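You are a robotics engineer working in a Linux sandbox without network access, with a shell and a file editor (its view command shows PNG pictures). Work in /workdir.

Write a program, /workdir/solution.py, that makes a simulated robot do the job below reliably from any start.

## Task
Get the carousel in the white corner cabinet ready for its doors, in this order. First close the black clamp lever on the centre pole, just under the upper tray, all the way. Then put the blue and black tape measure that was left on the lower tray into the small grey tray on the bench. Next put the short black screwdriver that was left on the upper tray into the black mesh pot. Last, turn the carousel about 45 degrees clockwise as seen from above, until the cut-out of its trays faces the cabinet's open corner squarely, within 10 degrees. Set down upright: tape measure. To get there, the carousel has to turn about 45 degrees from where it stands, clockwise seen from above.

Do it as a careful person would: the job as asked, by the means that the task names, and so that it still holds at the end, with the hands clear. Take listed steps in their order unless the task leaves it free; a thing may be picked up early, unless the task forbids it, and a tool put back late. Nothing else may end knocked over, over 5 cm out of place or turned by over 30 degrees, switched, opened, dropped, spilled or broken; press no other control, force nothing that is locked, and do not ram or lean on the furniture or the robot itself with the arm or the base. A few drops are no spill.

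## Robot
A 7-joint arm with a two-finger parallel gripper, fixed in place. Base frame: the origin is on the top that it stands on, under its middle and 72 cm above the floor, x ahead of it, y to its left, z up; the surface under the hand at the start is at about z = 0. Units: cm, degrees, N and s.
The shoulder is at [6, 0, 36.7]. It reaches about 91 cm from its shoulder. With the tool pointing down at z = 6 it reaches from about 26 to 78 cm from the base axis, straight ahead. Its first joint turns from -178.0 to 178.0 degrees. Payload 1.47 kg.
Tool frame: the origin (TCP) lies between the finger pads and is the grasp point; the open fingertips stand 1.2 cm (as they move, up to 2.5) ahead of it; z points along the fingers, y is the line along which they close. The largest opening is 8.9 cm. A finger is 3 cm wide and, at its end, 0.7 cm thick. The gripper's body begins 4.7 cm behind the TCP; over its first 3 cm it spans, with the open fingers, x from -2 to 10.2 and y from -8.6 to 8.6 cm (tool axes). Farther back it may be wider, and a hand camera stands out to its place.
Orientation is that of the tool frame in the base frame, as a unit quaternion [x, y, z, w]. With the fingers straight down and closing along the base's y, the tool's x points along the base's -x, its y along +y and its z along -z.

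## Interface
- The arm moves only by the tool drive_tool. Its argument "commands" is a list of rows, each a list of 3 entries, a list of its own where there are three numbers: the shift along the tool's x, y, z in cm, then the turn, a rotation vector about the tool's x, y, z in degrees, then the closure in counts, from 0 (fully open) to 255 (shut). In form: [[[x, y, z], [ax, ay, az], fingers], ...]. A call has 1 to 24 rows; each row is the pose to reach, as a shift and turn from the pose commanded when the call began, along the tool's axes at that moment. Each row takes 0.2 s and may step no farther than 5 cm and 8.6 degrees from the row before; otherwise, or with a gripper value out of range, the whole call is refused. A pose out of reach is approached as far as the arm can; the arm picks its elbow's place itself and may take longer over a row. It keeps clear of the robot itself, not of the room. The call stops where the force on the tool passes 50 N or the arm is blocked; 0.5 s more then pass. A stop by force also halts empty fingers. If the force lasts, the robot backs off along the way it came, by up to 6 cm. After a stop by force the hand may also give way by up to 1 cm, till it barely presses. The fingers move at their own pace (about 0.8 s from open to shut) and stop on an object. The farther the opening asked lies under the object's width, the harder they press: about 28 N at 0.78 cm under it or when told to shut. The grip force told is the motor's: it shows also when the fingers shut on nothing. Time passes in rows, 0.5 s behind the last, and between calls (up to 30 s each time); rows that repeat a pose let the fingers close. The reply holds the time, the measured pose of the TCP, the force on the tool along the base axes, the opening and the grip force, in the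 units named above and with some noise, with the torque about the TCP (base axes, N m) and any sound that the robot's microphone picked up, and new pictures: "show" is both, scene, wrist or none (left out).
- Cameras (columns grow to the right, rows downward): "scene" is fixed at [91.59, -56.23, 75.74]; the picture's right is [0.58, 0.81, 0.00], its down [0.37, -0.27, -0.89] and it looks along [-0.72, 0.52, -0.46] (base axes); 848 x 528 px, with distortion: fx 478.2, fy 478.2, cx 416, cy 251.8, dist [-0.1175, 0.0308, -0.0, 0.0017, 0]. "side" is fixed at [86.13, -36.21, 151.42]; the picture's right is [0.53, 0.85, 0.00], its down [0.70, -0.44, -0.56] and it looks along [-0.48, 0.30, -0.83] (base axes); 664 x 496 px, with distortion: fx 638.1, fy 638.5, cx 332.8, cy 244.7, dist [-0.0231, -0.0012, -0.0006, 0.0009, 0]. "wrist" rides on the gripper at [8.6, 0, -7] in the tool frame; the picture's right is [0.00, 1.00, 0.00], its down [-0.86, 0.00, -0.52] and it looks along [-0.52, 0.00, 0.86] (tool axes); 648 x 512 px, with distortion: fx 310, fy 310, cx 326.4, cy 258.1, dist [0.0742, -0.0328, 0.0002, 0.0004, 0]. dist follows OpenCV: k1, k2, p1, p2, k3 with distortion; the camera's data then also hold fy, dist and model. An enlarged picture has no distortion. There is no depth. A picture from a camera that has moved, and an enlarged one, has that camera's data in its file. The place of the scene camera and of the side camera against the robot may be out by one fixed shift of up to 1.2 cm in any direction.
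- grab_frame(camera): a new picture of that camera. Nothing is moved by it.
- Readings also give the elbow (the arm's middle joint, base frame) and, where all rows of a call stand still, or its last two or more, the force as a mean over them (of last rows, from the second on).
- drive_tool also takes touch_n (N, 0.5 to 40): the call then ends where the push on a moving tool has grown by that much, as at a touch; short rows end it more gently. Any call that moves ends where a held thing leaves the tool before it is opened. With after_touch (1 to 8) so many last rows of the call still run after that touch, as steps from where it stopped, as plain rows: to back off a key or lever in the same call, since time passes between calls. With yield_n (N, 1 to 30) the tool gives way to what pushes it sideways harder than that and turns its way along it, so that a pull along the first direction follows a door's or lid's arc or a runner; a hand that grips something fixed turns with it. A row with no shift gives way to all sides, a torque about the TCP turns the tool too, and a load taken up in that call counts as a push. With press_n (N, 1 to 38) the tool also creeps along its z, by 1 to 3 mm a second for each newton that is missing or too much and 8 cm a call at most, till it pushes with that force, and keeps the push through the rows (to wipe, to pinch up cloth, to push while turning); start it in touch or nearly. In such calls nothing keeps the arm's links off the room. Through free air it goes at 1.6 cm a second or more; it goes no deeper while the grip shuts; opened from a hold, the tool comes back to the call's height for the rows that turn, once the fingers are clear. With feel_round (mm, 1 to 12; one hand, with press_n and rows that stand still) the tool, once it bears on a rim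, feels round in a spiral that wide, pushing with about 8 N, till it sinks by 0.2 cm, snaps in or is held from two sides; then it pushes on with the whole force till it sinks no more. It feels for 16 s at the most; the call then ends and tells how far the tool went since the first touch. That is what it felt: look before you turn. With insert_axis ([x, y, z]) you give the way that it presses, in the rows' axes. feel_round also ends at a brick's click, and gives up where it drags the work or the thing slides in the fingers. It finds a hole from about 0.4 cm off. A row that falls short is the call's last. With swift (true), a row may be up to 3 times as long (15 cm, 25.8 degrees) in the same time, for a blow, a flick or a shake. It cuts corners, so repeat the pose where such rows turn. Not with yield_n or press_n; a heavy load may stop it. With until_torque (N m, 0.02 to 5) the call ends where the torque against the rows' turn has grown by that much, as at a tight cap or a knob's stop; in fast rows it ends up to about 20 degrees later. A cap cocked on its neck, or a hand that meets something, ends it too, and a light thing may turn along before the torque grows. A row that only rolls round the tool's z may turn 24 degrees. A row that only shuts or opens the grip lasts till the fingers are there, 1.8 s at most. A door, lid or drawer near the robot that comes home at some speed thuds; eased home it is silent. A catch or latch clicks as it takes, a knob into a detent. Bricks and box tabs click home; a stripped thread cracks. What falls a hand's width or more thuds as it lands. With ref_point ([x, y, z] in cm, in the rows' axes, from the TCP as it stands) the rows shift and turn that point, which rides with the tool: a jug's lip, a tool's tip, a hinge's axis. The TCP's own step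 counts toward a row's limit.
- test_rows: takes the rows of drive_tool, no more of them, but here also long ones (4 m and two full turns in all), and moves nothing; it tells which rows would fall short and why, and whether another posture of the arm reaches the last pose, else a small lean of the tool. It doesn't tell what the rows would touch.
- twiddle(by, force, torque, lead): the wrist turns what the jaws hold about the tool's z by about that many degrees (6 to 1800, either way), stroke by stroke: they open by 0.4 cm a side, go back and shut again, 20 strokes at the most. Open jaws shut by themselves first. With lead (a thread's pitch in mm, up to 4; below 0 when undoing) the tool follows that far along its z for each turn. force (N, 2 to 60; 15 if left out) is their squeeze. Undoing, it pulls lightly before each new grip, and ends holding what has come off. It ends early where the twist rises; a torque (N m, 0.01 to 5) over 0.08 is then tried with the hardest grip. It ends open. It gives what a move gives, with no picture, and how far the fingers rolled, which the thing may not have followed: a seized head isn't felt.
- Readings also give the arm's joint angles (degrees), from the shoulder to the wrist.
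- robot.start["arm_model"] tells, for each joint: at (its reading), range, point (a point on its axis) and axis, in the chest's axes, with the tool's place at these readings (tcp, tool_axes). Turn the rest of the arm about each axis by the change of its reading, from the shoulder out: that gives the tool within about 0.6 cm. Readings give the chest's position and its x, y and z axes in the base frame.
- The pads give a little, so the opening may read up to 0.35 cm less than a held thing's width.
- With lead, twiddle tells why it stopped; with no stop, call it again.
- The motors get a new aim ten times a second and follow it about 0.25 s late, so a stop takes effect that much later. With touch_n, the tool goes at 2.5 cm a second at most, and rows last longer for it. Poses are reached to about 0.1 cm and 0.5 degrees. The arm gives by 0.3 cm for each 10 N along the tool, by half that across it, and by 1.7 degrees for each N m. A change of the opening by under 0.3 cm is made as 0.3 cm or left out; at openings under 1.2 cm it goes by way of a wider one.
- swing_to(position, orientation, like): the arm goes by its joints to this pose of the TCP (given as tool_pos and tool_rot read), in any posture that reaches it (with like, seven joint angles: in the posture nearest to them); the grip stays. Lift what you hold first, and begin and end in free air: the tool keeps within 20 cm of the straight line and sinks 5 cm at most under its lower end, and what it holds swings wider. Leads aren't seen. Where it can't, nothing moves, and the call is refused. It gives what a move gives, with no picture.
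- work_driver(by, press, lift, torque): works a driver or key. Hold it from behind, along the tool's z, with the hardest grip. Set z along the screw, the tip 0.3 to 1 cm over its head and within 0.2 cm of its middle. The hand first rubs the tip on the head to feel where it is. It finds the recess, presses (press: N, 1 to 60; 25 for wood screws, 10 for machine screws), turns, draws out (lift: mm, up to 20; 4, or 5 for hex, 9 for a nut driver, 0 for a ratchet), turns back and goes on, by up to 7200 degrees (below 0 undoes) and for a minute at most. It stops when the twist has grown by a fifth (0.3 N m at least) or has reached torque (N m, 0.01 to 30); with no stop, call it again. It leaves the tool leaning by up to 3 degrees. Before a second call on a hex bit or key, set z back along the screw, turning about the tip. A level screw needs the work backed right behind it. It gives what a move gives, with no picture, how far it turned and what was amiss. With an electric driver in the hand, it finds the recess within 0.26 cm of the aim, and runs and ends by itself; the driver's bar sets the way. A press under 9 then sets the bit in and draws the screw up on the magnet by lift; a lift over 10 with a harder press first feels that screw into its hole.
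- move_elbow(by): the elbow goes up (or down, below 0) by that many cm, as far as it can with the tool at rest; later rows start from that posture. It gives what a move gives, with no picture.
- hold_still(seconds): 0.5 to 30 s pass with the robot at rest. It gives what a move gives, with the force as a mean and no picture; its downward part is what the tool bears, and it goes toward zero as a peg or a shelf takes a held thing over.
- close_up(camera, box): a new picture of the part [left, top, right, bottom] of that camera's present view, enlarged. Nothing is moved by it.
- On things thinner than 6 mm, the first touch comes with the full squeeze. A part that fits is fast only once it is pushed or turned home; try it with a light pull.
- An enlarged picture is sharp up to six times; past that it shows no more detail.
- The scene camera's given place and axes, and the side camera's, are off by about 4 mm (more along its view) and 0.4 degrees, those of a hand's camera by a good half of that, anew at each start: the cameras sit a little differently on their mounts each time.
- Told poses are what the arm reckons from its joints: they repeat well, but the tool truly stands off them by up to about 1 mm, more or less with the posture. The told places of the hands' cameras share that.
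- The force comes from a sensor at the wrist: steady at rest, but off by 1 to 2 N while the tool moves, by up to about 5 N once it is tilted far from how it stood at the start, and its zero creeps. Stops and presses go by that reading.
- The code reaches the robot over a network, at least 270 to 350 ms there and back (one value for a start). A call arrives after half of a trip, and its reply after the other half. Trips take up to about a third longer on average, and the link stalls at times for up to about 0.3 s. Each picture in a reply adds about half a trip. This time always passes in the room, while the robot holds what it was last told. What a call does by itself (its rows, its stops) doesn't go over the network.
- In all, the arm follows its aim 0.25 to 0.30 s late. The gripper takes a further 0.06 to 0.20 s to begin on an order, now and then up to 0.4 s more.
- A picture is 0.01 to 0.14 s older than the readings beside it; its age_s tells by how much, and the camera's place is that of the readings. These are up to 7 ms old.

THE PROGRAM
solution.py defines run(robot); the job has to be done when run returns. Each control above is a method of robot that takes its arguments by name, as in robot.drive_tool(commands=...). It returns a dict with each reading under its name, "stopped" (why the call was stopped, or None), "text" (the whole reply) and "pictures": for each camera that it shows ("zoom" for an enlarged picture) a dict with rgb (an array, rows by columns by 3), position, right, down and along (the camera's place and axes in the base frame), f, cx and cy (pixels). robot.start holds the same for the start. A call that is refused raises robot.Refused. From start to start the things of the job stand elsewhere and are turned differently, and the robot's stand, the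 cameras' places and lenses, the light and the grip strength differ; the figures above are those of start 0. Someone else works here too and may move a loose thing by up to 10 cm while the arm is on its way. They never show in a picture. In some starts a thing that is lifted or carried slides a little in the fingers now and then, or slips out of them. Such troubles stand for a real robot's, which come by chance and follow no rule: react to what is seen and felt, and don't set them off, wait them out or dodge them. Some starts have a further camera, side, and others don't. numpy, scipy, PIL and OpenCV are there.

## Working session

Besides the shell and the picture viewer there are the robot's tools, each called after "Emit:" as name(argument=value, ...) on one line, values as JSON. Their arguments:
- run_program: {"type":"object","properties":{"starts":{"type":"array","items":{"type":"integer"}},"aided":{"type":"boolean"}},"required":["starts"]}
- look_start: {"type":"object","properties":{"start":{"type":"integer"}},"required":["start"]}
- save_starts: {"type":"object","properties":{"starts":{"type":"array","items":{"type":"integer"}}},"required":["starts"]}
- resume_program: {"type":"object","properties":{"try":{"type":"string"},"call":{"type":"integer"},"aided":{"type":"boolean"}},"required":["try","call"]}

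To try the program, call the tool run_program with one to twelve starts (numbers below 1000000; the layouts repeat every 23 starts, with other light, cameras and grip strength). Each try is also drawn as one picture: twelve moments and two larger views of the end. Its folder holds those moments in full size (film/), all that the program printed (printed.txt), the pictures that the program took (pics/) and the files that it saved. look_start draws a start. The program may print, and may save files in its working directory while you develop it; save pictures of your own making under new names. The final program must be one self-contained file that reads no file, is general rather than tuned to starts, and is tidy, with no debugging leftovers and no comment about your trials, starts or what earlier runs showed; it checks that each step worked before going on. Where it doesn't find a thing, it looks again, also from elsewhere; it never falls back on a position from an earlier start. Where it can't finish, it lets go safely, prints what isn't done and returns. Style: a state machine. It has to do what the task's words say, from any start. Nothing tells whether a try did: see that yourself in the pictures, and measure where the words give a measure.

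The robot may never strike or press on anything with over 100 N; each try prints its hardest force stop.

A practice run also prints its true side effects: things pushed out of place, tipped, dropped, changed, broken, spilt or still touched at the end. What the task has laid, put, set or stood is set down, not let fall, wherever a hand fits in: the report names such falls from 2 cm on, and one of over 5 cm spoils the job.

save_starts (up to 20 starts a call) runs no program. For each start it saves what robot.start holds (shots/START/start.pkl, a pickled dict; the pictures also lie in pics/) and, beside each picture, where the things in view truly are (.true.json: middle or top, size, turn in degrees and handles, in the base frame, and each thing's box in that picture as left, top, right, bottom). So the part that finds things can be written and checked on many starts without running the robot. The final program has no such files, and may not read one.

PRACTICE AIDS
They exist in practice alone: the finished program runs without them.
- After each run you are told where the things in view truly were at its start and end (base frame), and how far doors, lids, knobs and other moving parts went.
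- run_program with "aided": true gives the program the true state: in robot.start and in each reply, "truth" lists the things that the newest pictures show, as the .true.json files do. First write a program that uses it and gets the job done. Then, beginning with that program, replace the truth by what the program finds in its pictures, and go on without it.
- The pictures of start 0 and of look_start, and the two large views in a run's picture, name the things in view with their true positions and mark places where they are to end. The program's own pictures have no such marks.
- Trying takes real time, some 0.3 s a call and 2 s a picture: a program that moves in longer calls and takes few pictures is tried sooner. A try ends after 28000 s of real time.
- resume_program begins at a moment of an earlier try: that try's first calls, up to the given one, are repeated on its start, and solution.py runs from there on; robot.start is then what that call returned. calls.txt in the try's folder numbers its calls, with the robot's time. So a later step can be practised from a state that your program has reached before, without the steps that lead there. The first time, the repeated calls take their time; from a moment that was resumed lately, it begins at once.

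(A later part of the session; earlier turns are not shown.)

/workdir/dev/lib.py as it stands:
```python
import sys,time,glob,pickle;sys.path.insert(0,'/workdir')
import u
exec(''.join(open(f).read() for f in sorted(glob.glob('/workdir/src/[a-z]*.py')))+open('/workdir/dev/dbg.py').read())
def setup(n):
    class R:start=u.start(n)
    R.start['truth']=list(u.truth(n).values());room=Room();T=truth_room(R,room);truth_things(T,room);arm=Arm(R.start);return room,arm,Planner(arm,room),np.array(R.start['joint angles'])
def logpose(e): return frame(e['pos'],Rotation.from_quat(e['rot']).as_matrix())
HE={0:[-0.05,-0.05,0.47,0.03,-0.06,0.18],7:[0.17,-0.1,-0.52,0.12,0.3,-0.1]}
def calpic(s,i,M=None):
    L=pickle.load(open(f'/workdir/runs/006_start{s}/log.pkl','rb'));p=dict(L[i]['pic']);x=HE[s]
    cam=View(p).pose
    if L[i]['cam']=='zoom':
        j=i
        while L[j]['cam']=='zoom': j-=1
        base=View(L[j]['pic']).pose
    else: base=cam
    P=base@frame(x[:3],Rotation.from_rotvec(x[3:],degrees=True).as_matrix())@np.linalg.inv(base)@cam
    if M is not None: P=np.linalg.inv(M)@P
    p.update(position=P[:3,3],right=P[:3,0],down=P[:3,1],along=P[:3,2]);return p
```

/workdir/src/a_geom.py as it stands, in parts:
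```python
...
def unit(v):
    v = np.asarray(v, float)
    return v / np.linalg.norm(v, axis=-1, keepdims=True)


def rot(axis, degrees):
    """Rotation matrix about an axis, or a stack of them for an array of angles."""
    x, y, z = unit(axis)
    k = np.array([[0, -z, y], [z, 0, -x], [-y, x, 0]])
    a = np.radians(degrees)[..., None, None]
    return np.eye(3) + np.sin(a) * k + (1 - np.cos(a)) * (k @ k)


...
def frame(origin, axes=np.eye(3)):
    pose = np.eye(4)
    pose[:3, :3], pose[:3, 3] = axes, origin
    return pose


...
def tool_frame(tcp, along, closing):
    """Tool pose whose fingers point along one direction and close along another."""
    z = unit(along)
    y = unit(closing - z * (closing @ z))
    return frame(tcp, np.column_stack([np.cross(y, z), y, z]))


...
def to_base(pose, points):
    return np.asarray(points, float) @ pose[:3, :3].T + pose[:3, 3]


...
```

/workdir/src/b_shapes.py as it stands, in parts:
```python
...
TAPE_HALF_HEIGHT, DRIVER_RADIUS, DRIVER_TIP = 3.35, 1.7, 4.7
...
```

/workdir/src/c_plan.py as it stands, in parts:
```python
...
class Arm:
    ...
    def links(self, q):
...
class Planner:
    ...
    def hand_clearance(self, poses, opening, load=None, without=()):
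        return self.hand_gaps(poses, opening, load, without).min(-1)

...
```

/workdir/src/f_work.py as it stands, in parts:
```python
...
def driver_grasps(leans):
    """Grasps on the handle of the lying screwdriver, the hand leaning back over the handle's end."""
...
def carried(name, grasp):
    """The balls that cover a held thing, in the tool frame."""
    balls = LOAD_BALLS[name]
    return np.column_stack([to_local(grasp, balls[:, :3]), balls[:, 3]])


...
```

```bash
cd /workdir; for s in 0 4; do cut -c1-190 runs/007_start$s/printed.txt | awk '/turn_carousel/{exit} {print}' | grep -v "swing.*dev [0-4]\.[0-9] " ; done
```

```text
survey lever
  truth {'name': 'stubby screwdriver', 'centre': [13.5, 45.8, 42.6], 'size': [9.5, 3.6, 3.3], 'yaw': -141.0, 'tilt': 0, 'foot_top_z': [40.9, 44.2], 'handles': [[15.5, 47.4, 42.5]]}
  truth {'name': 'pen pot', 'centre': [9.9, -18.9, 4.9], 'size': [8.0, 8.0, 9.8], 'yaw': 19.0, 'tilt': 0, 'foot_top_z': [0.0, 9.8]}
  truth {'name': 'grey fittings tray', 'top': [27.4, -26.9, 0.3], 'size': [9.4, 13.4], 'yaw': -54.0}
  truth {'name': 'tape measure', 'centre': [20.8, 35.5, 12.7], 'size': [7.2, 3.2, 6.7], 'yaw': 128.0, 'tilt': 1, 'foot_top_z': [9.4, 16.1]}
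check_lever lever
  lever 70.0 45.0
close_lever lever
  #18 drive 19.9 1 [24.66, 22.91, 24.66] F [-0.4, 0.0, -0.2] w 0.0 20.9  
  setback: the lever is out of reach
close_lever lever
  #19 drive 21.1 1 [24.66, 22.91, 24.66] F [-0.5, 0.2, -0.3] w 0.0 20.2  
  #32 swing 47.7 [10, 91, 77, 98, -155, -26, -30] dev 29.3 [8.96, 58.21, 31.19] 0.0 
  #33 drive 53.3 24 [15.41, 64.12, 26.81] F [-0.7, -0.2, 0.3] w 0.0 20.8  
  #34 drive 55.1 5 [16.89, 65.4, 27.26] F [-0.5, 0.3, -0.2] w 0.0 20.9  ['heard: click']
  #35 drive 58.1 13 [17.71, 66.15, 27.85] F [-1.4, -0.9, -1.5] w 0.0 20.9 stopped in row 10: the force on the tool changed by as much as was asked; the commanded pose now lies on the row's l
  #36 drive 59.7 4 [14.93, 63.63, 28.07] F [-0.7, 0.1, 0.1] w 0.0 20.2  
check_lever lever
  #42 drive 70.8 1 [27.53, 28.22, 23.45] F [-0.4, 0.3, -0.1] w 8.85 0.0  
  lever 0.0 45.0
pick tape
  truth {'name': 'tape measure', 'centre': [20.8, 35.5, 12.7], 'size': [7.2, 3.2, 6.7], 'yaw': 128.0, 'tilt': 1, 'foot_top_z': [9.4, 16.1]}
  grasp 3.2 0 False 45.0 False
  #47 drive 75.5 1 [27.53, 28.22, 23.45] F [-0.5, 0.2, -0.2] w 6.25 0.0  
  truth {'name': 'tape measure', 'centre': [20.8, 35.5, 12.7], 'size': [7.2, 3.2, 6.7], 'yaw': 128.0, 'tilt': 1, 'foot_top_z': [9.4, 16.1]}
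  #51 drive 83.2 9 [21.24, 35.01, 14.01] F [0.0, 0.0, -0.3] w 6.25 0.0  
  #52 drive 84.8 1 [21.23, 35.0, 14.02] F [-0.1, 0.1, 0.0] w 3.2 27.9  
  #53 drive 86.1 2 [21.13, 34.95, 15.39] F [-0.3, 0.2, -3.1] w 3.2 27.8  
place tape
  truth {'name': 'grey fittings tray', 'top': [27.4, -26.9, 0.3], 'size': [9.4, 13.4], 'yaw': -54.0}
  #62 drive 97.5 2 [27.01, -27.21, 13.91] F [-0.3, 0.2, -2.7] w 3.2 28.0  
  #63 drive 101.6 7 [26.84, -27.26, 6.07] F [-0.1, 0.0, -2.4] w 3.2 27.9  
  #64 drive 103.5 16 [26.92, -27.3, 5.57] F [-0.2, 0.1, -2.6] w 3.2 28.0 stopped in row 5: the force on the tool changed by as much as was asked; the commanded pose now lies on the row's lin
  #65 drive 104.9 1 [26.92, -27.3, 5.57] F [-0.5, 0.0, 0.1] w 4.85 0.2  
  #66 drive 107.4 8 [26.78, -27.23, 13.79] F [-0.6, -0.1, 0.0] w 4.85 0.1  
check_placed tape
  #68 drive 111.1 1 [25.79, -26.94, 38.01] F [-0.3, -0.3, -0.3] w 8.85 0.0  
  truth {'name': 'tape measure', 'centre': [27.4, -27.0, 3.7], 'size': [7.2, 3.2, 6.7], 'yaw': 37.0, 'tilt': 1, 'foot_top_z': [0.4, 7.1]}
  truth {'name': 'grey fittings tray', 'top': [27.4, -26.9, 0.3], 'size': [9.4, 13.4], 'yaw': -54.0}
pick driver
  truth {'name': 'stubby screwdriver', 'centre': [13.5, 45.8, 42.6], 'size': [9.5, 3.6, 3.3], 'yaw': -141.0, 'tilt': 0, 'foot_top_z': [40.9, 44.2], 'handles': [[15.5, 47.4, 42.5]]}
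  grasp 3.4 0 False 30.0 True
  #78 drive 124.0 1 [19.96, 32.08, 60.32] F [-0.6, 0.1, 0.0] w 6.45 0.0  
  truth {'name': 'stubby screwdriver', 'centre': [13.5, 45.8, 42.6], 'size': [9.5, 3.6, 3.3], 'yaw': -141.0, 'tilt': 0, 'foot_top_z': [40.9, 44.2], 'handles': [[15.5, 47.4, 42.5]]}
  #86 drive 138.8 9 [15.6, 47.49, 44.23] F [-0.1, 0.1, 0.2] w 6.45 0.1  
  #87 drive 140.3 1 [15.59, 47.49, 44.23] F [-0.3, 0.2, 0.6] w 3.55 27.8  
  #88 drive 141.5 2 [15.61, 47.51, 45.65] F [-0.3, 0.1, -0.7] w 3.55 27.5  
place driver
  #93 drive 152.3 2 [12.49, 39.24, 46.16] F [-0.3, 0.0, -1.1] w 3.55 28.1  
  #94 drive 153.6 2 [12.62, 39.25, 45.4] F [0.1, 0.2, -0.7] w 3.55 28.1  
  #95 drive 156.3 16 [12.61, 39.24, 44.26] F [0.0, 0.1, 0.2] w 3.55 28.1 stopped in row 10: the force on the tool changed by as much as was asked; the commanded pose now lies on the row's li
  #96 drive 157.6 1 [12.61, 39.25, 44.25] F [0.1, 0.2, -0.4] w 4.47 0.0  
  #97 drive 159.2 4 [12.56, 39.24, 46.25] F [0.1, 0.0, -0.3] w 4.47 0.1  
pick driver
  #101 swing 166.2 [-15, 58, 125, 90, -16, 108, -114] dev 19.9 [17.09, 34.47, 57.21] 4.47 
  #103 drive 169.3 1 [22.6, 35.96, 65.23] F [-0.3, 0.1, -0.2] w 8.88 0.1  
  truth {'name': 'stubby screwdriver', 'centre': [13.5, 41.8, 42.6], 'size': [9.5, 3.6, 3.3], 'yaw': 70.0, 'tilt': 0, 'foot_top_z': [40.9, 44.2], 'handles': [[12.7, 39.3, 42.5]]}
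  grasp 3.4 0 False 40.0 False
  #106 drive 172.1 1 [22.6, 35.96, 65.23] F [-0.4, 0.2, -0.4] w 6.4 0.1  
  #110 swing 183.6 [9, 2, 49, 68, -19, 106, -166] dev 9.9 [37.45, 32.5, 62.5] 6.4 
  truth {'name': 'stubby screwdriver', 'centre': [13.5, 41.8, 42.6], 'size': [9.5, 3.6, 3.3], 'yaw': 70.0, 'tilt': 0, 'foot_top_z': [40.9, 44.2], 'handles': [[12.7, 39.3, 42.5]]}
  #119 drive 199.7 9 [12.2, 38.37, 44.11] F [-0.4, 0.2, 0.0] w 6.4 0.2  
  #120 drive 201.9 1 [12.22, 38.4, 44.15] F [-0.3, 0.1, 0.2] w 3.6 27.8  
  #121 drive 203.3 3 [12.24, 38.4, 45.67] F [-0.2, 0.3, -1.1] w 3.6 27.3  
place driver
  truth {'name': 'pen pot', 'centre': [9.9, -18.9, 4.9], 'size': [8.0, 8.0, 9.8], 'yaw': 19.0, 'tilt': 0, 'foot_top_z': [0.0, 9.8]}
  #131 drive 218.2 2 [9.92, -18.9, 21.79] F [-0.2, 0.3, -0.9] w 3.55 26.9  
  #132 drive 223.8 9 [9.96, -18.95, 10.5] F [-0.1, 0.4, -0.8] w 3.55 26.5  
  #133 drive 227.0 16 [9.93, -18.99, 9.14] F [0.0, -0.3, 0.5] w 3.55 26.7 stopped in row 12: the force on the tool changed by as much as was asked; the commanded pose now lies on the row's l
  #134 drive 228.2 1 [9.91, -18.95, 9.12] F [-0.3, 0.3, -0.6] w 4.12 0.0  
  #135 drive 231.2 11 [9.95, -18.96, 21.77] F [0.0, 0.0, -2.1] w 4.12 0.1  
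check_placed driver
  #137 drive 239.5 1 [25.92, -26.9, 37.94] F [0.2, 0.3, -2.2] w 4.2 0.1  
  truth {'name': 'stubby screwdriver', 'centre': [25.8, -26.5, 33.9], 'size': [9.5, 3.6, 3.3], 'yaw': -146.0, 'tilt': 61, 'foot_top_z': [28.8, 39.0], 'handles': [[26.9, -25.7, 36.1]]}
  truth {'name': 'pen pot', 'centre': [25.5, -26.9, 33.7], 'size': [8.0, 8.0, 9.8], 'yaw': -54.0, 'tilt': 5, 'foot_top_z': [28.3, 39.2]}
survey lever
  #1 swing 2.3 [57, -6, -20, 81, 43, 114, -156] dev 6.5 [23.66, 34.63, 64.15] 8.88 
  truth {'name': 'stubby screwdriver', 'centre': [11.9, 53.2, 42.6], 'size': [9.5, 3.6, 3.3], 'yaw': 104.0, 'tilt': 0, 'foot_top_z': [40.9, 44.2], 'handles': [[12.5, 50.7, 42.5]]}
  truth {'name': 'pen pot', 'centre': [18.3, -22.3, 4.9], 'size': [8.0, 8.0, 9.8], 'yaw': -67.0, 'tilt': 0, 'foot_top_z': [0.0, 9.8]}
  truth {'name': 'grey fittings tray', 'top': [35.0, -33.1, 0.3], 'size': [9.4, 13.4], 'yaw': -145.0}
  truth {'name': 'tape measure', 'centre': [10.1, 45.4, 12.7], 'size': [7.2, 3.2, 6.7], 'yaw': 169.0, 'tilt': 1, 'foot_top_z': [9.4, 16.1]}
check_lever lever
  lever 70.0 45.0
close_lever lever
  #18 drive 21.8 1 [26.27, 23.5, 24.37] F [-1.1, -2.4, 1.8] w 0.0 22.6  
  #32 drive 53.0 24 [15.69, 64.45, 26.83] F [-1.8, -2.6, 2.2] w 0.0 22.9  
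  #33 drive 54.7 4 [16.97, 65.4, 27.34] F [-1.1, -2.3, 1.8] w 0.0 22.7  ['heard: click']
  #34 drive 58.0 12 [17.07, 66.9, 27.73] F [-17.0, -9.0, 1.7] w 0.0 22.7  
  #35 drive 59.7 4 [16.54, 63.95, 28.07] F [-1.2, -2.0, 2.1] w 0.0 23.0  
check_lever lever
  #38 drive 66.0 1 [28.37, 29.37, 24.57] F [-1.0, -1.9, 1.5] w 8.88 0.1  
  lever 0.0 39.0
pick tape
  truth {'name': 'tape measure', 'centre': [7.7, 46.6, 12.7], 'size': [7.2, 3.2, 6.7], 'yaw': 163.0, 'tilt': 1, 'foot_top_z': [9.4, 16.1]}
  grasp 3.2 0 True 52.0 False
  #43 drive 70.9 1 [28.36, 29.37, 24.57] F [-1.0, -1.8, 1.6] w 6.19 0.0  
  truth {'name': 'tape measure', 'centre': [7.7, 46.6, 12.7], 'size': [7.2, 3.2, 6.7], 'yaw': 163.0, 'tilt': 1, 'foot_top_z': [9.4, 16.1]}
  #49 drive 81.1 8 [8.39, 46.28, 13.91] F [-0.2, -1.5, 1.1] w 6.19 0.0  
  #50 drive 82.8 1 [8.33, 46.38, 13.93] F [-0.1, -1.4, 1.6] w 3.19 28.1  
  #51 drive 84.1 2 [8.42, 46.32, 15.36] F [-0.4, -1.1, -1.7] w 3.19 27.5  
place tape
  truth {'name': 'grey fittings tray', 'top': [35.0, -33.1, 0.3], 'size': [9.4, 13.4], 'yaw': -145.0}
  #62 drive 102.2 2 [35.29, -33.78, 13.78] F [-0.9, -0.6, -1.5] w 3.19 28.1  
  #63 drive 106.4 7 [35.22, -33.79, 5.94] F [-0.5, -0.7, -1.5] w 3.19 28.3  
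  #64 drive 108.3 16 [35.23, -33.74, 5.53] F [-0.5, -0.7, -1.6] w 3.19 27.9 stopped in row 5: the force on the tool changed by as much as was asked; the commanded pose now lies on the row's 
  #65 drive 109.8 1 [35.25, -33.75, 5.54] F [-0.5, -0.8, 1.2] w 4.75 0.1  
  #66 drive 112.2 8 [35.24, -33.82, 13.81] F [-0.6, -0.9, 1.2] w 4.75 0.1  
check_placed tape
  #68 drive 116.7 1 [30.93, -26.75, 37.38] F [0.0, -0.8, 0.8] w 8.88 0.0  
  truth {'name': 'tape measure', 'centre': [35.1, -33.2, 3.7], 'size': [7.2, 3.2, 6.7], 'yaw': 110.0, 'tilt': 1, 'foot_top_z': [0.4, 7.1]}
  truth {'name': 'grey fittings tray', 'top': [35.0, -33.1, 0.3], 'size': [9.4, 13.4], 'yaw': -145.0}
pick driver
  truth {'name': 'stubby screwdriver', 'centre': [10.2, 54.3, 42.6], 'size': [9.5, 3.6, 3.3], 'yaw': 98.0, 'tilt': 0, 'foot_top_z': [40.9, 44.2], 'handles': [[10.6, 51.7, 42.5]]}
  grasp 3.4 0 False 40.0 False
  #78 drive 128.6 1 [19.7, 35.91, 63.7] F [-0.2, -0.3, 0.4] w 6.4 0.1  
  truth {'name': 'stubby screwdriver', 'centre': [10.2, 54.3, 42.6], 'size': [9.5, 3.6, 3.3], 'yaw': 98.0, 'tilt': 0, 'foot_top_z': [40.9, 44.2], 'handles': [[10.6, 51.7, 42.5]]}
  #83 drive 137.4 8 [10.74, 50.67, 44.17] F [-0.4, -0.2, 0.8] w 6.4 0.2  
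  #84 drive 138.9 1 [10.73, 50.66, 44.18] F [-0.3, -0.2, 0.9] w 3.55 28.3  
  #85 drive 140.2 2 [10.7, 50.78, 45.6] F [-0.5, -0.3, 0.7] w 3.4 25.0  
place driver
  truth {'name': 'pen pot', 'centre': [18.3, -22.3, 4.9], 'size': [8.0, 8.0, 9.8], 'yaw': -67.0, 'tilt': 0, 'foot_top_z': [0.0, 9.8]}
  #100 drive 164.7 2 [18.22, -22.39, 21.79] F [-0.3, 0.4, 0.0] w 3.4 27.9  
  #101 drive 171.1 9 [18.34, -22.4, 10.48] F [-0.2, 0.5, -0.6] w 3.4 27.5  
  #102 drive 173.1 16 [18.3, -22.33, 9.94] F [-0.2, 0.5, -0.4] w 3.4 28.7 stopped in row 6: the force on the tool changed by as much as was asked; the commanded pose now lies on the row's li
  #103 drive 174.8 1 [18.32, -22.35, 9.94] F [0.2, 0.6, 0.4] w 4.04 0.0  
  #104 drive 177.7 10 [18.19, -22.31, 21.79] F [0.2, 0.7, -1.8] w 4.04 0.1  
check_placed driver
  #106 drive 185.3 1 [25.85, -26.84, 38.02] F [-0.3, 0.8, -1.4] w 4.2 0.0  
  truth {'name': 'stubby screwdriver', 'centre': [26.4, -25.6, 33.2], 'size': [9.5, 3.6, 3.3], 'yaw': -141.0, 'tilt': 64, 'foot_top_z': [28.2, 38.2], 'handles': [[27.3, -24.9, 35.5]]}
  truth {'name': 'pen pot', 'centre': [25.9, -26.2, 32.9], 'size': [8.0, 8.0, 9.8], 'yaw': -75.0, 'tilt': 6, 'foot_top_z': [27.5, 38.3]}
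```

View /workdir/runs/007_start4/film.png

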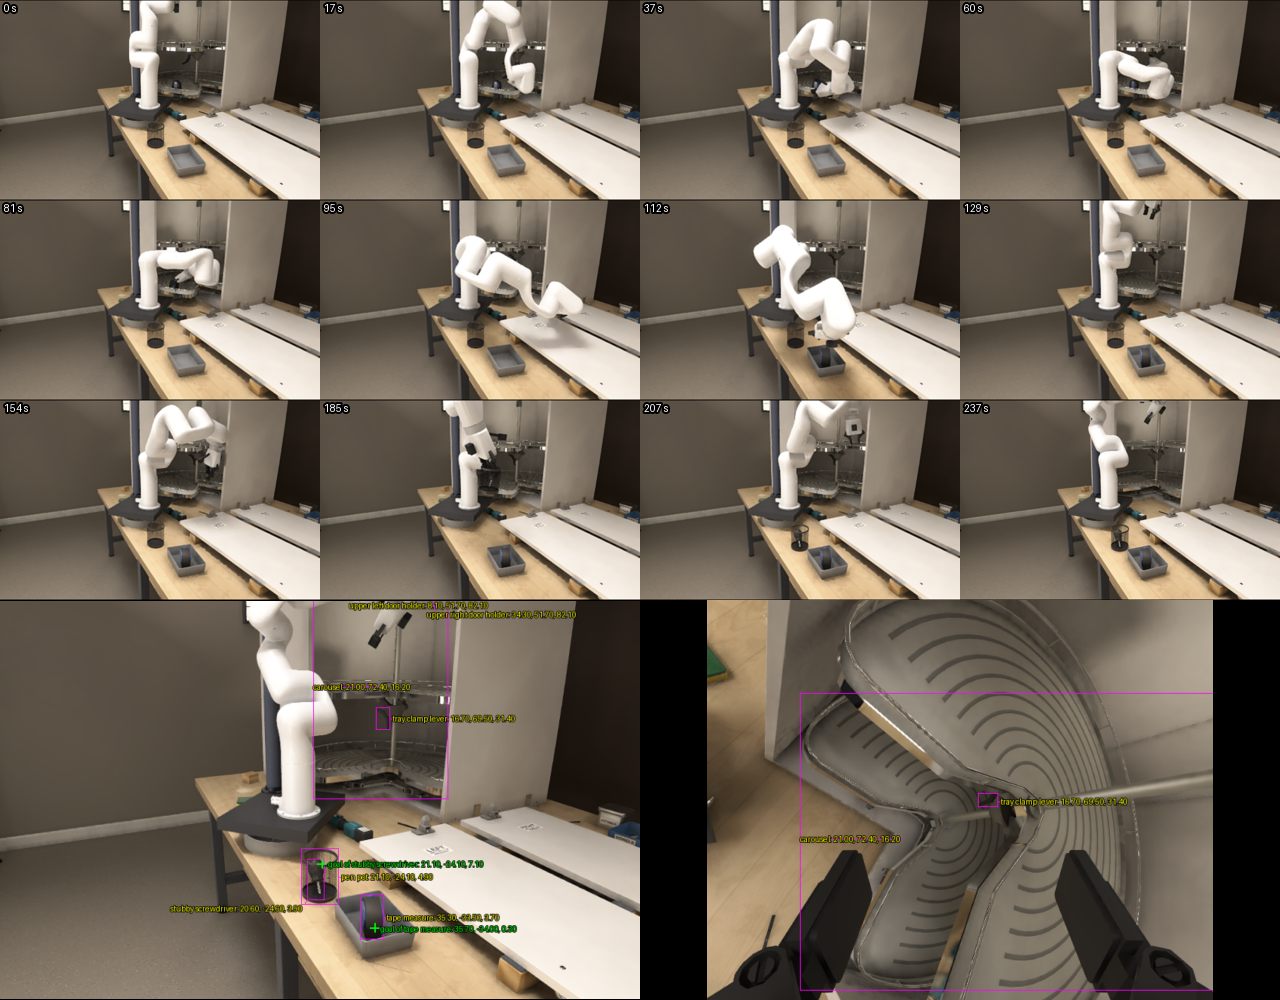

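```bash
cd /workdir/dev; cat > g4.py <<'E'
from lib import *
room,arm,pl,q0=setup(0);pot=room.things['pot'];room.things={'pot':pot}
def best(tool,w,down,h):
    load=carried('driver',tool);o=(-9,)
    for lean in range(0,45,4):
        for out in np.arange(-3,3,0.1):
            ax=rot(Y,90-lean) if down=='tip' else rot(Y,-90+lean)
            end=DRIVER_TIP*ax[:,0] if down=='tip' else -4.8*ax[:,0]-1.2*np.sin(np.radians(lean))*Z
            G=pot@frame(out*X+(0.8+h)*Z-end,ax)@tool
            c=min(pl.hand_clearance(G,w),pl.hand_clearance(frame(1.0*Z)@G,w,load),pl.hand_clearance(frame(4*Z)@G,w,load))
            o=max(o,(round(c,2),lean,round(out,1),round(G[2,3],1)))
    return o
for lean in (40,50,60):
    g=next(driver_grasps([lean]));print('handle',lean,[best(g.tool,4.05,'tip',h) for h in(0,0.6,1.2,1.8)])
for lean in (30,40,50):
    along=rot(Y,lean)@-Z;s,c=np.abs(along[[0,2]]);tool=tool_frame((1.0+2.5*s+1.5*c)*X+(2.5*c+1.5*s+.4-1.7)*Z,along,Y)
    print('shaft',lean,tool[:3,3],[best(tool,1.6,'butt',h) for h in(0,0.6,1.2)])
for s in(0,4):
    L=pickle.load(open(f'../runs/007_start{s}/log.pkl','rb'));print([ (e['tag'],e['n'],e.get('q')) for e in L if e['cam']=='wrist' and e['tag']=='upper'])
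E
python3 g4.py | sed 's/np.float64//g'; cd ..; grep -h "swing" runs/007*/printed.txt | awk '{for(i=1;i<=NF;i++) if($i=="dev" && $(i+1)>3.5) print}'; head -30 runs/007_start4/calls.txt | cut -c1-250
```

```text
handle 40 [((0.18), 28, (2.3), (8.9)), ((0.37), 24, (2.2), (9.6)), ((0.37), 28, (2.9), (10.1)), ((0.49), 8, (0.4), (11.0))]
handle 50 [((0.37), 28, (2.7), (8.9)), ((0.37), 28, (2.9), (9.5)), ((0.37), 28, (2.9), (10.1)), ((0.49), 8, (0.3), (11.1))]
handle 60 [((0.37), 28, (2.9), (8.9)), ((0.37), 28, (2.9), (9.5)), ((0.37), 28, (2.9), (10.1)), ((0.48), 8, (0.3), (11.2))]
shaft 30 [3.55 0.   1.62] [((0.77), 24, (-1.8), (9.6)), ((0.97), 20, (-1.5), (10.2)), ((1.22), 16, (-1.2), (10.8))]
shaft 40 [3.76 0.   1.58] [((1.03), 20, (-1.5), (9.8)), ((1.23), 16, (-1.2), (10.4)), ((1.37), 12, (-0.9), (10.9))]
shaft 50 [3.88 0.   1.46] [((1.26), 16, (-1.2), (9.9)), ((1.38), 12, (-0.8), (10.4)), ((1.46), 12, (-0.9), (11.0))]
[('upper', 2, [76.2, -10.3, -20.3, 79.7, 23.6, 107.8, -169.9]), ('upper', 76, [5.1, -13.4, 17.1, 109.5, -111.8, -90.1, 51.7]), ('upper', 104, [-9.5, 45.6, 121.9, 65.1, -20.9, 116.3, -136.1]), ('upper', 163, [-38.5, 41.6, 120.0, 84.5, 3.9, 98.0, -125.7])]
[('upper', 2, [51.0, -5.7, -14.1, 81.0, 43.9, 114.7, -156.7]), ('upper', 76, [-54.5, 21.5, 128.4, 81.0, 7.6, 103.3, -157.1]), ('upper', 132, [-32.3, -38.2, 34.4, 109.1, 75.5, 127.8, -151.4])]
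  #21 swing 31.7 [44, -2, -45, 150, -10, 13, -97] dev 3.6 [50.39, 0.41, 20.36] 0.0 
  #32 swing 47.7 [10, 91, 77, 98, -155, -26, -30] dev 29.3 [8.96, 58.21, 31.19] 0.0 
  #75 swing 119.4 [1, -14, 20, 110, -111, -91, 51] dev 4.3 [20.04, 32.02, 60.32] 8.85 
  #101 swing 166.2 [-15, 58, 125, 90, -16, 108, -114] dev 19.9 [17.09, 34.47, 57.21] 4.47 
  #110 swing 183.6 [9, 2, 49, 68, -19, 106, -166] dev 9.9 [37.45, 32.5, 62.5] 6.4 
  #161 swing 293.4 [-21, 61, 131, 84, -20, 101, -107] dev 23.6 [23.68, 34.73, 64.2] 4.0 
  #1 swing 2.3 [57, -6, -20, 81, 43, 114, -156] dev 6.5 [23.66, 34.63, 64.15] 8.88 
  #4 swing 5.6 [42, -7, -28, 89, 34, 110, -150] dev 3.9 [38.06, 21.69, 58.23] 8.88 
  #31 swing 47.1 [-1, 95, 79, 137, -27, -15, -165] dev 3.9 [8.94, 58.25, 31.18] 0.0 
  #113 swing 197.7 [-60, -2, 54, 125, 2, 88, -74] dev 3.9 [36.9, -2.73, 28.62] 3.89 
  #130 swing 235.0 [-49, 67, 136, 117, -10, 71, -88] dev 104.9 [20.77, 33.27, 61.45] 3.96 
1 2.3 s swing_to
2 2.6 s grab_frame
3 3.1 s close_up
4 5.6 s swing_to
5 7.1 s swing_to
6 9.2 s swing_to
7 10.8 s swing_to
8 11.1 s grab_frame
9 11.6 s close_up
10 12.1 s grab_frame
11 12.6 s close_up
12 15.4 s swing_to
13 17.1 s swing_to
14 17.4 s grab_frame
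15 17.9 s close_up
16 18.4 s grab_frame
17 18.9 s close_up
18 21.8 s drive_tool
19 30.6 s swing_to
20 32.3 s swing_to
21 33.6 s swing_to
22 35.5 s swing_to
23 36.8 s swing_to
24 38.0 s swing_to
25 39.1 s swing_to
26 40.4 s swing_to
27 41.7 s swing_to
28 43.1 s swing_to
29 44.4 s swing_to
30 45.9 s swing_to
```

```bash
cd /workdir/dev; cat > g5.py <<'E'
from lib import *
import re
room,arm,pl,q0=setup(0)
def feat(q):
    L=arm.links(q)[:,0];S=arm.points[1];E=to_base(L[2],[11.25,0,66]);W=to_base(L[4],[3.5,0,100.25]);S=np.array([6,0,36.7])
    n=unit(W-S);up=unit(Z-n*n[2]);e=E-S-n*((E-S)@n)
    return np.degrees(np.arctan2(np.cross(up,e)@n,up@e)),E,W
rows=[]
for f in sorted(glob.glob('../runs/00[4-9]*/printed.txt')):
    for l in open(f):
        m=re.search(r'swing \S+ (\[.*?\]) dev (\S+)',l)
        if m: q=np.array(eval(m[1]),float);rows.append((float(m[2]),q,*feat(q)))
rows.sort(key=lambda r:-abs(r[2]))
for r in rows[:45]: print('%6.1f'%r[0],r[1].astype(int),'sw %4d'%r[2],'E',r[3].round(),'W',r[4].round())
print(len(rows))
for q in ([-38.5,41.6,120,84.5,3.9,98,-125.7],[-32.3,-38.2,34.4,109.1,75.5,127.8,-151.4]): print(feat(np.array(q)))
E
python3 g5.py
```

```text
   0.6 [ -36  102   81  135  -38   41 -151] sw   99 E [ 32. -13.  30.] W [34. 23. 29.]
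  23.6 [ -21   61  131   84  -20  101 -107] sw   97 E [30. -5. 54.] W [38. 19. 78.]
   0.7 [ -39   96   80  135  -30   64 -119] sw   92 E [ 32. -14.  33.] W [35. 21. 30.]
   3.9 [  -1   95   79  137  -27  -15 -165] sw   91 E [35.  5. 33.] W [16. 34. 29.]
   0.5 [ -55   93   82  129  -21   71 -136] sw   90 E [ 27. -21.  34.] W [44. 10. 31.]
   1.2 [  -6   93   77  137  -29  -16 -164] sw   89 E [36.  2. 34.] W [19. 32. 28.]
   1.6 [-21  92  79 128 -41  57 -87] sw   87 E [35. -6. 35.] W [32. 29. 29.]
 104.9 [-49  67 136 117 -10  71 -88] sw   86 E [ 25. -17.  52.] W [32. 12. 71.]
   3.3 [ -9  60 124  92 -57 102  11] sw   86 E [30.  1. 54.] W [31. 29. 74.]
  19.9 [ -15   58  125   90  -16  108 -114] sw   85 E [30. -2. 55.] W [33. 26. 76.]
   1.0 [  -9   46  123   65  -22  117 -136] sw   85 E [26.  1. 59.] W [34. 24. 85.]
   1.7 [-15  89  78 124 -45  56 -76] sw   84 E [36. -3. 36.] W [32. 32. 29.]
   3.0 [-11  59 122  93 -55 102   9] sw   83 E [30. -0. 54.] W [31. 29. 73.]
  29.3 [  10   91   77   98 -155  -26  -30] sw   82 E [34. 10. 35.] W [31. 44. 27.]
   0.8 [-36  83  76 135 -26  52 -97] sw   79 E [ 33. -13.  39.] W [35. 21. 30.]
   0.2 [ -12   56  117   93  -14  113 -118] sw   77 E [29. -0. 55.] W [32. 31. 71.]
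   0.1 [ -45   81   75  129  -13   59 -112] sw   76 E [ 30. -17.  40.] W [42. 14. 29.]
   3.1 [-10  55 115  94 -52  98   5] sw   74 E [29.  1. 55.] W [31. 32. 70.]
   0.4 [  -8   55  113   92  -14  114 -121] sw   74 E [29.  2. 55.] W [31. 33. 70.]
   0.2 [ -51   80   73  123  -10   63 -120] sw   73 E [ 28. -19.  40.] W [46.  8. 29.]
   0.6 [   6   53  104   81  -15  119 -129] sw   71 E [28.  7. 55.] W [30. 40. 69.]
   1.2 [ -28   76   70  136  -13    2 -154] sw   70 E [34. -9. 42.] W [32. 23. 28.]
   1.3 [  21   50  100   77  -29  128 -132] sw   67 E [25. 13. 56.] W [21. 45. 70.]
   1.8 [ 12  50  99  79 -26 107 -83] sw   66 E [26. 10. 56.] W [27. 42. 69.]
   3.0 [ -7  50 108  92 -49  93  -1] sw   66 E [28.  2. 57.] W [30. 35. 69.]
   0.7 [ -26   59  132  129  -56   60 -156] sw   66 E [29. -7. 55.] W [17. 25. 65.]
   0.5 [ -39   55  119  118  -55   54 -152] sw   65 E [ 26. -11.  56.] W [32. 23. 64.]
   1.0 [ -41   55  118  118  -54   56 -153] sw   65 E [ 26. -11.  56.] W [33. 22. 63.]
   0.7 [ -36   55  120  119  -56   53 -152] sw   65 E [ 27. -10.  56.] W [30. 25. 64.]
   0.2 [ -33   55  120  120  -57   52 -152] sw   64 E [27. -8. 56.] W [28. 26. 63.]
   1.4 [ -34   71   65  137   -5   13 -148] sw   63 E [ 32. -12.  44.] W [35. 18. 26.]
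   0.4 [ -43   54  116  119  -53   58 -154] sw   63 E [ 26. -12.  56.] W [34. 22. 62.]
   0.6 [  0  49 104  93 -41  80  -5] sw   63 E [27.  5. 57.] W [26. 39. 67.]
   0.3 [ -70   75   64  103   -4   74 -137] sw   62 E [ 20. -26.  42.] W [ 51. -18.  27.]
   1.4 [-29  48 119 106 -42  69   3] sw   61 E [26. -6. 58.] W [29. 27. 70.]
   0.4 [ -72   75   63  101   -4   76 -138] sw   61 E [ 19. -26.  42.] W [ 51. -21.  27.]
   0.7 [ -46   53  113  122  -48   63 -150] sw   60 E [ 25. -13.  56.] W [35. 21. 59.]
   1.1 [-31  44 116 104 -41  70  -4] sw   56 E [24. -6. 59.] W [31. 27. 70.]
   0.9 [  -5   30  101   56  -19  122 -148] sw   56 E [20.  4. 63.] W [31. 27. 87.]
   2.5 [ -5  43 100  89 -42  87 -11] sw   56 E [26.  3. 59.] W [30. 37. 69.]
   2.4 [  14   74   56  105 -129  -26  -40] sw   56 E [33. 11. 42.] W [30. 40. 23.]
   2.4 [ -43   63   63  136   -2   28 -154] sw   55 E [ 29. -15.  48.] W [39. 12. 27.]
   0.2 [ 57 -55 -85 172  28  42 -77] sw   54 E [ -3. -23.  54.] W [23. -6. 36.]
   1.7 [-10  43 110 104 -51  75  35] sw   54 E [25.  2. 59.] W [22. 36. 67.]
   0.6 [ -50   50  101  129  -41   69 -150] sw   53 E [ 24. -13.  56.] W [38. 19. 51.]
181
(np.float64(64.25608858480057), array([22.53, -7.34, 60.35]), array([36.47, 18.5 , 79.65]))
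(np.float64(-41.7726987109779), array([-4.86, 10.37, 62.4 ]), array([26.86, 13.66, 77.16]))
```

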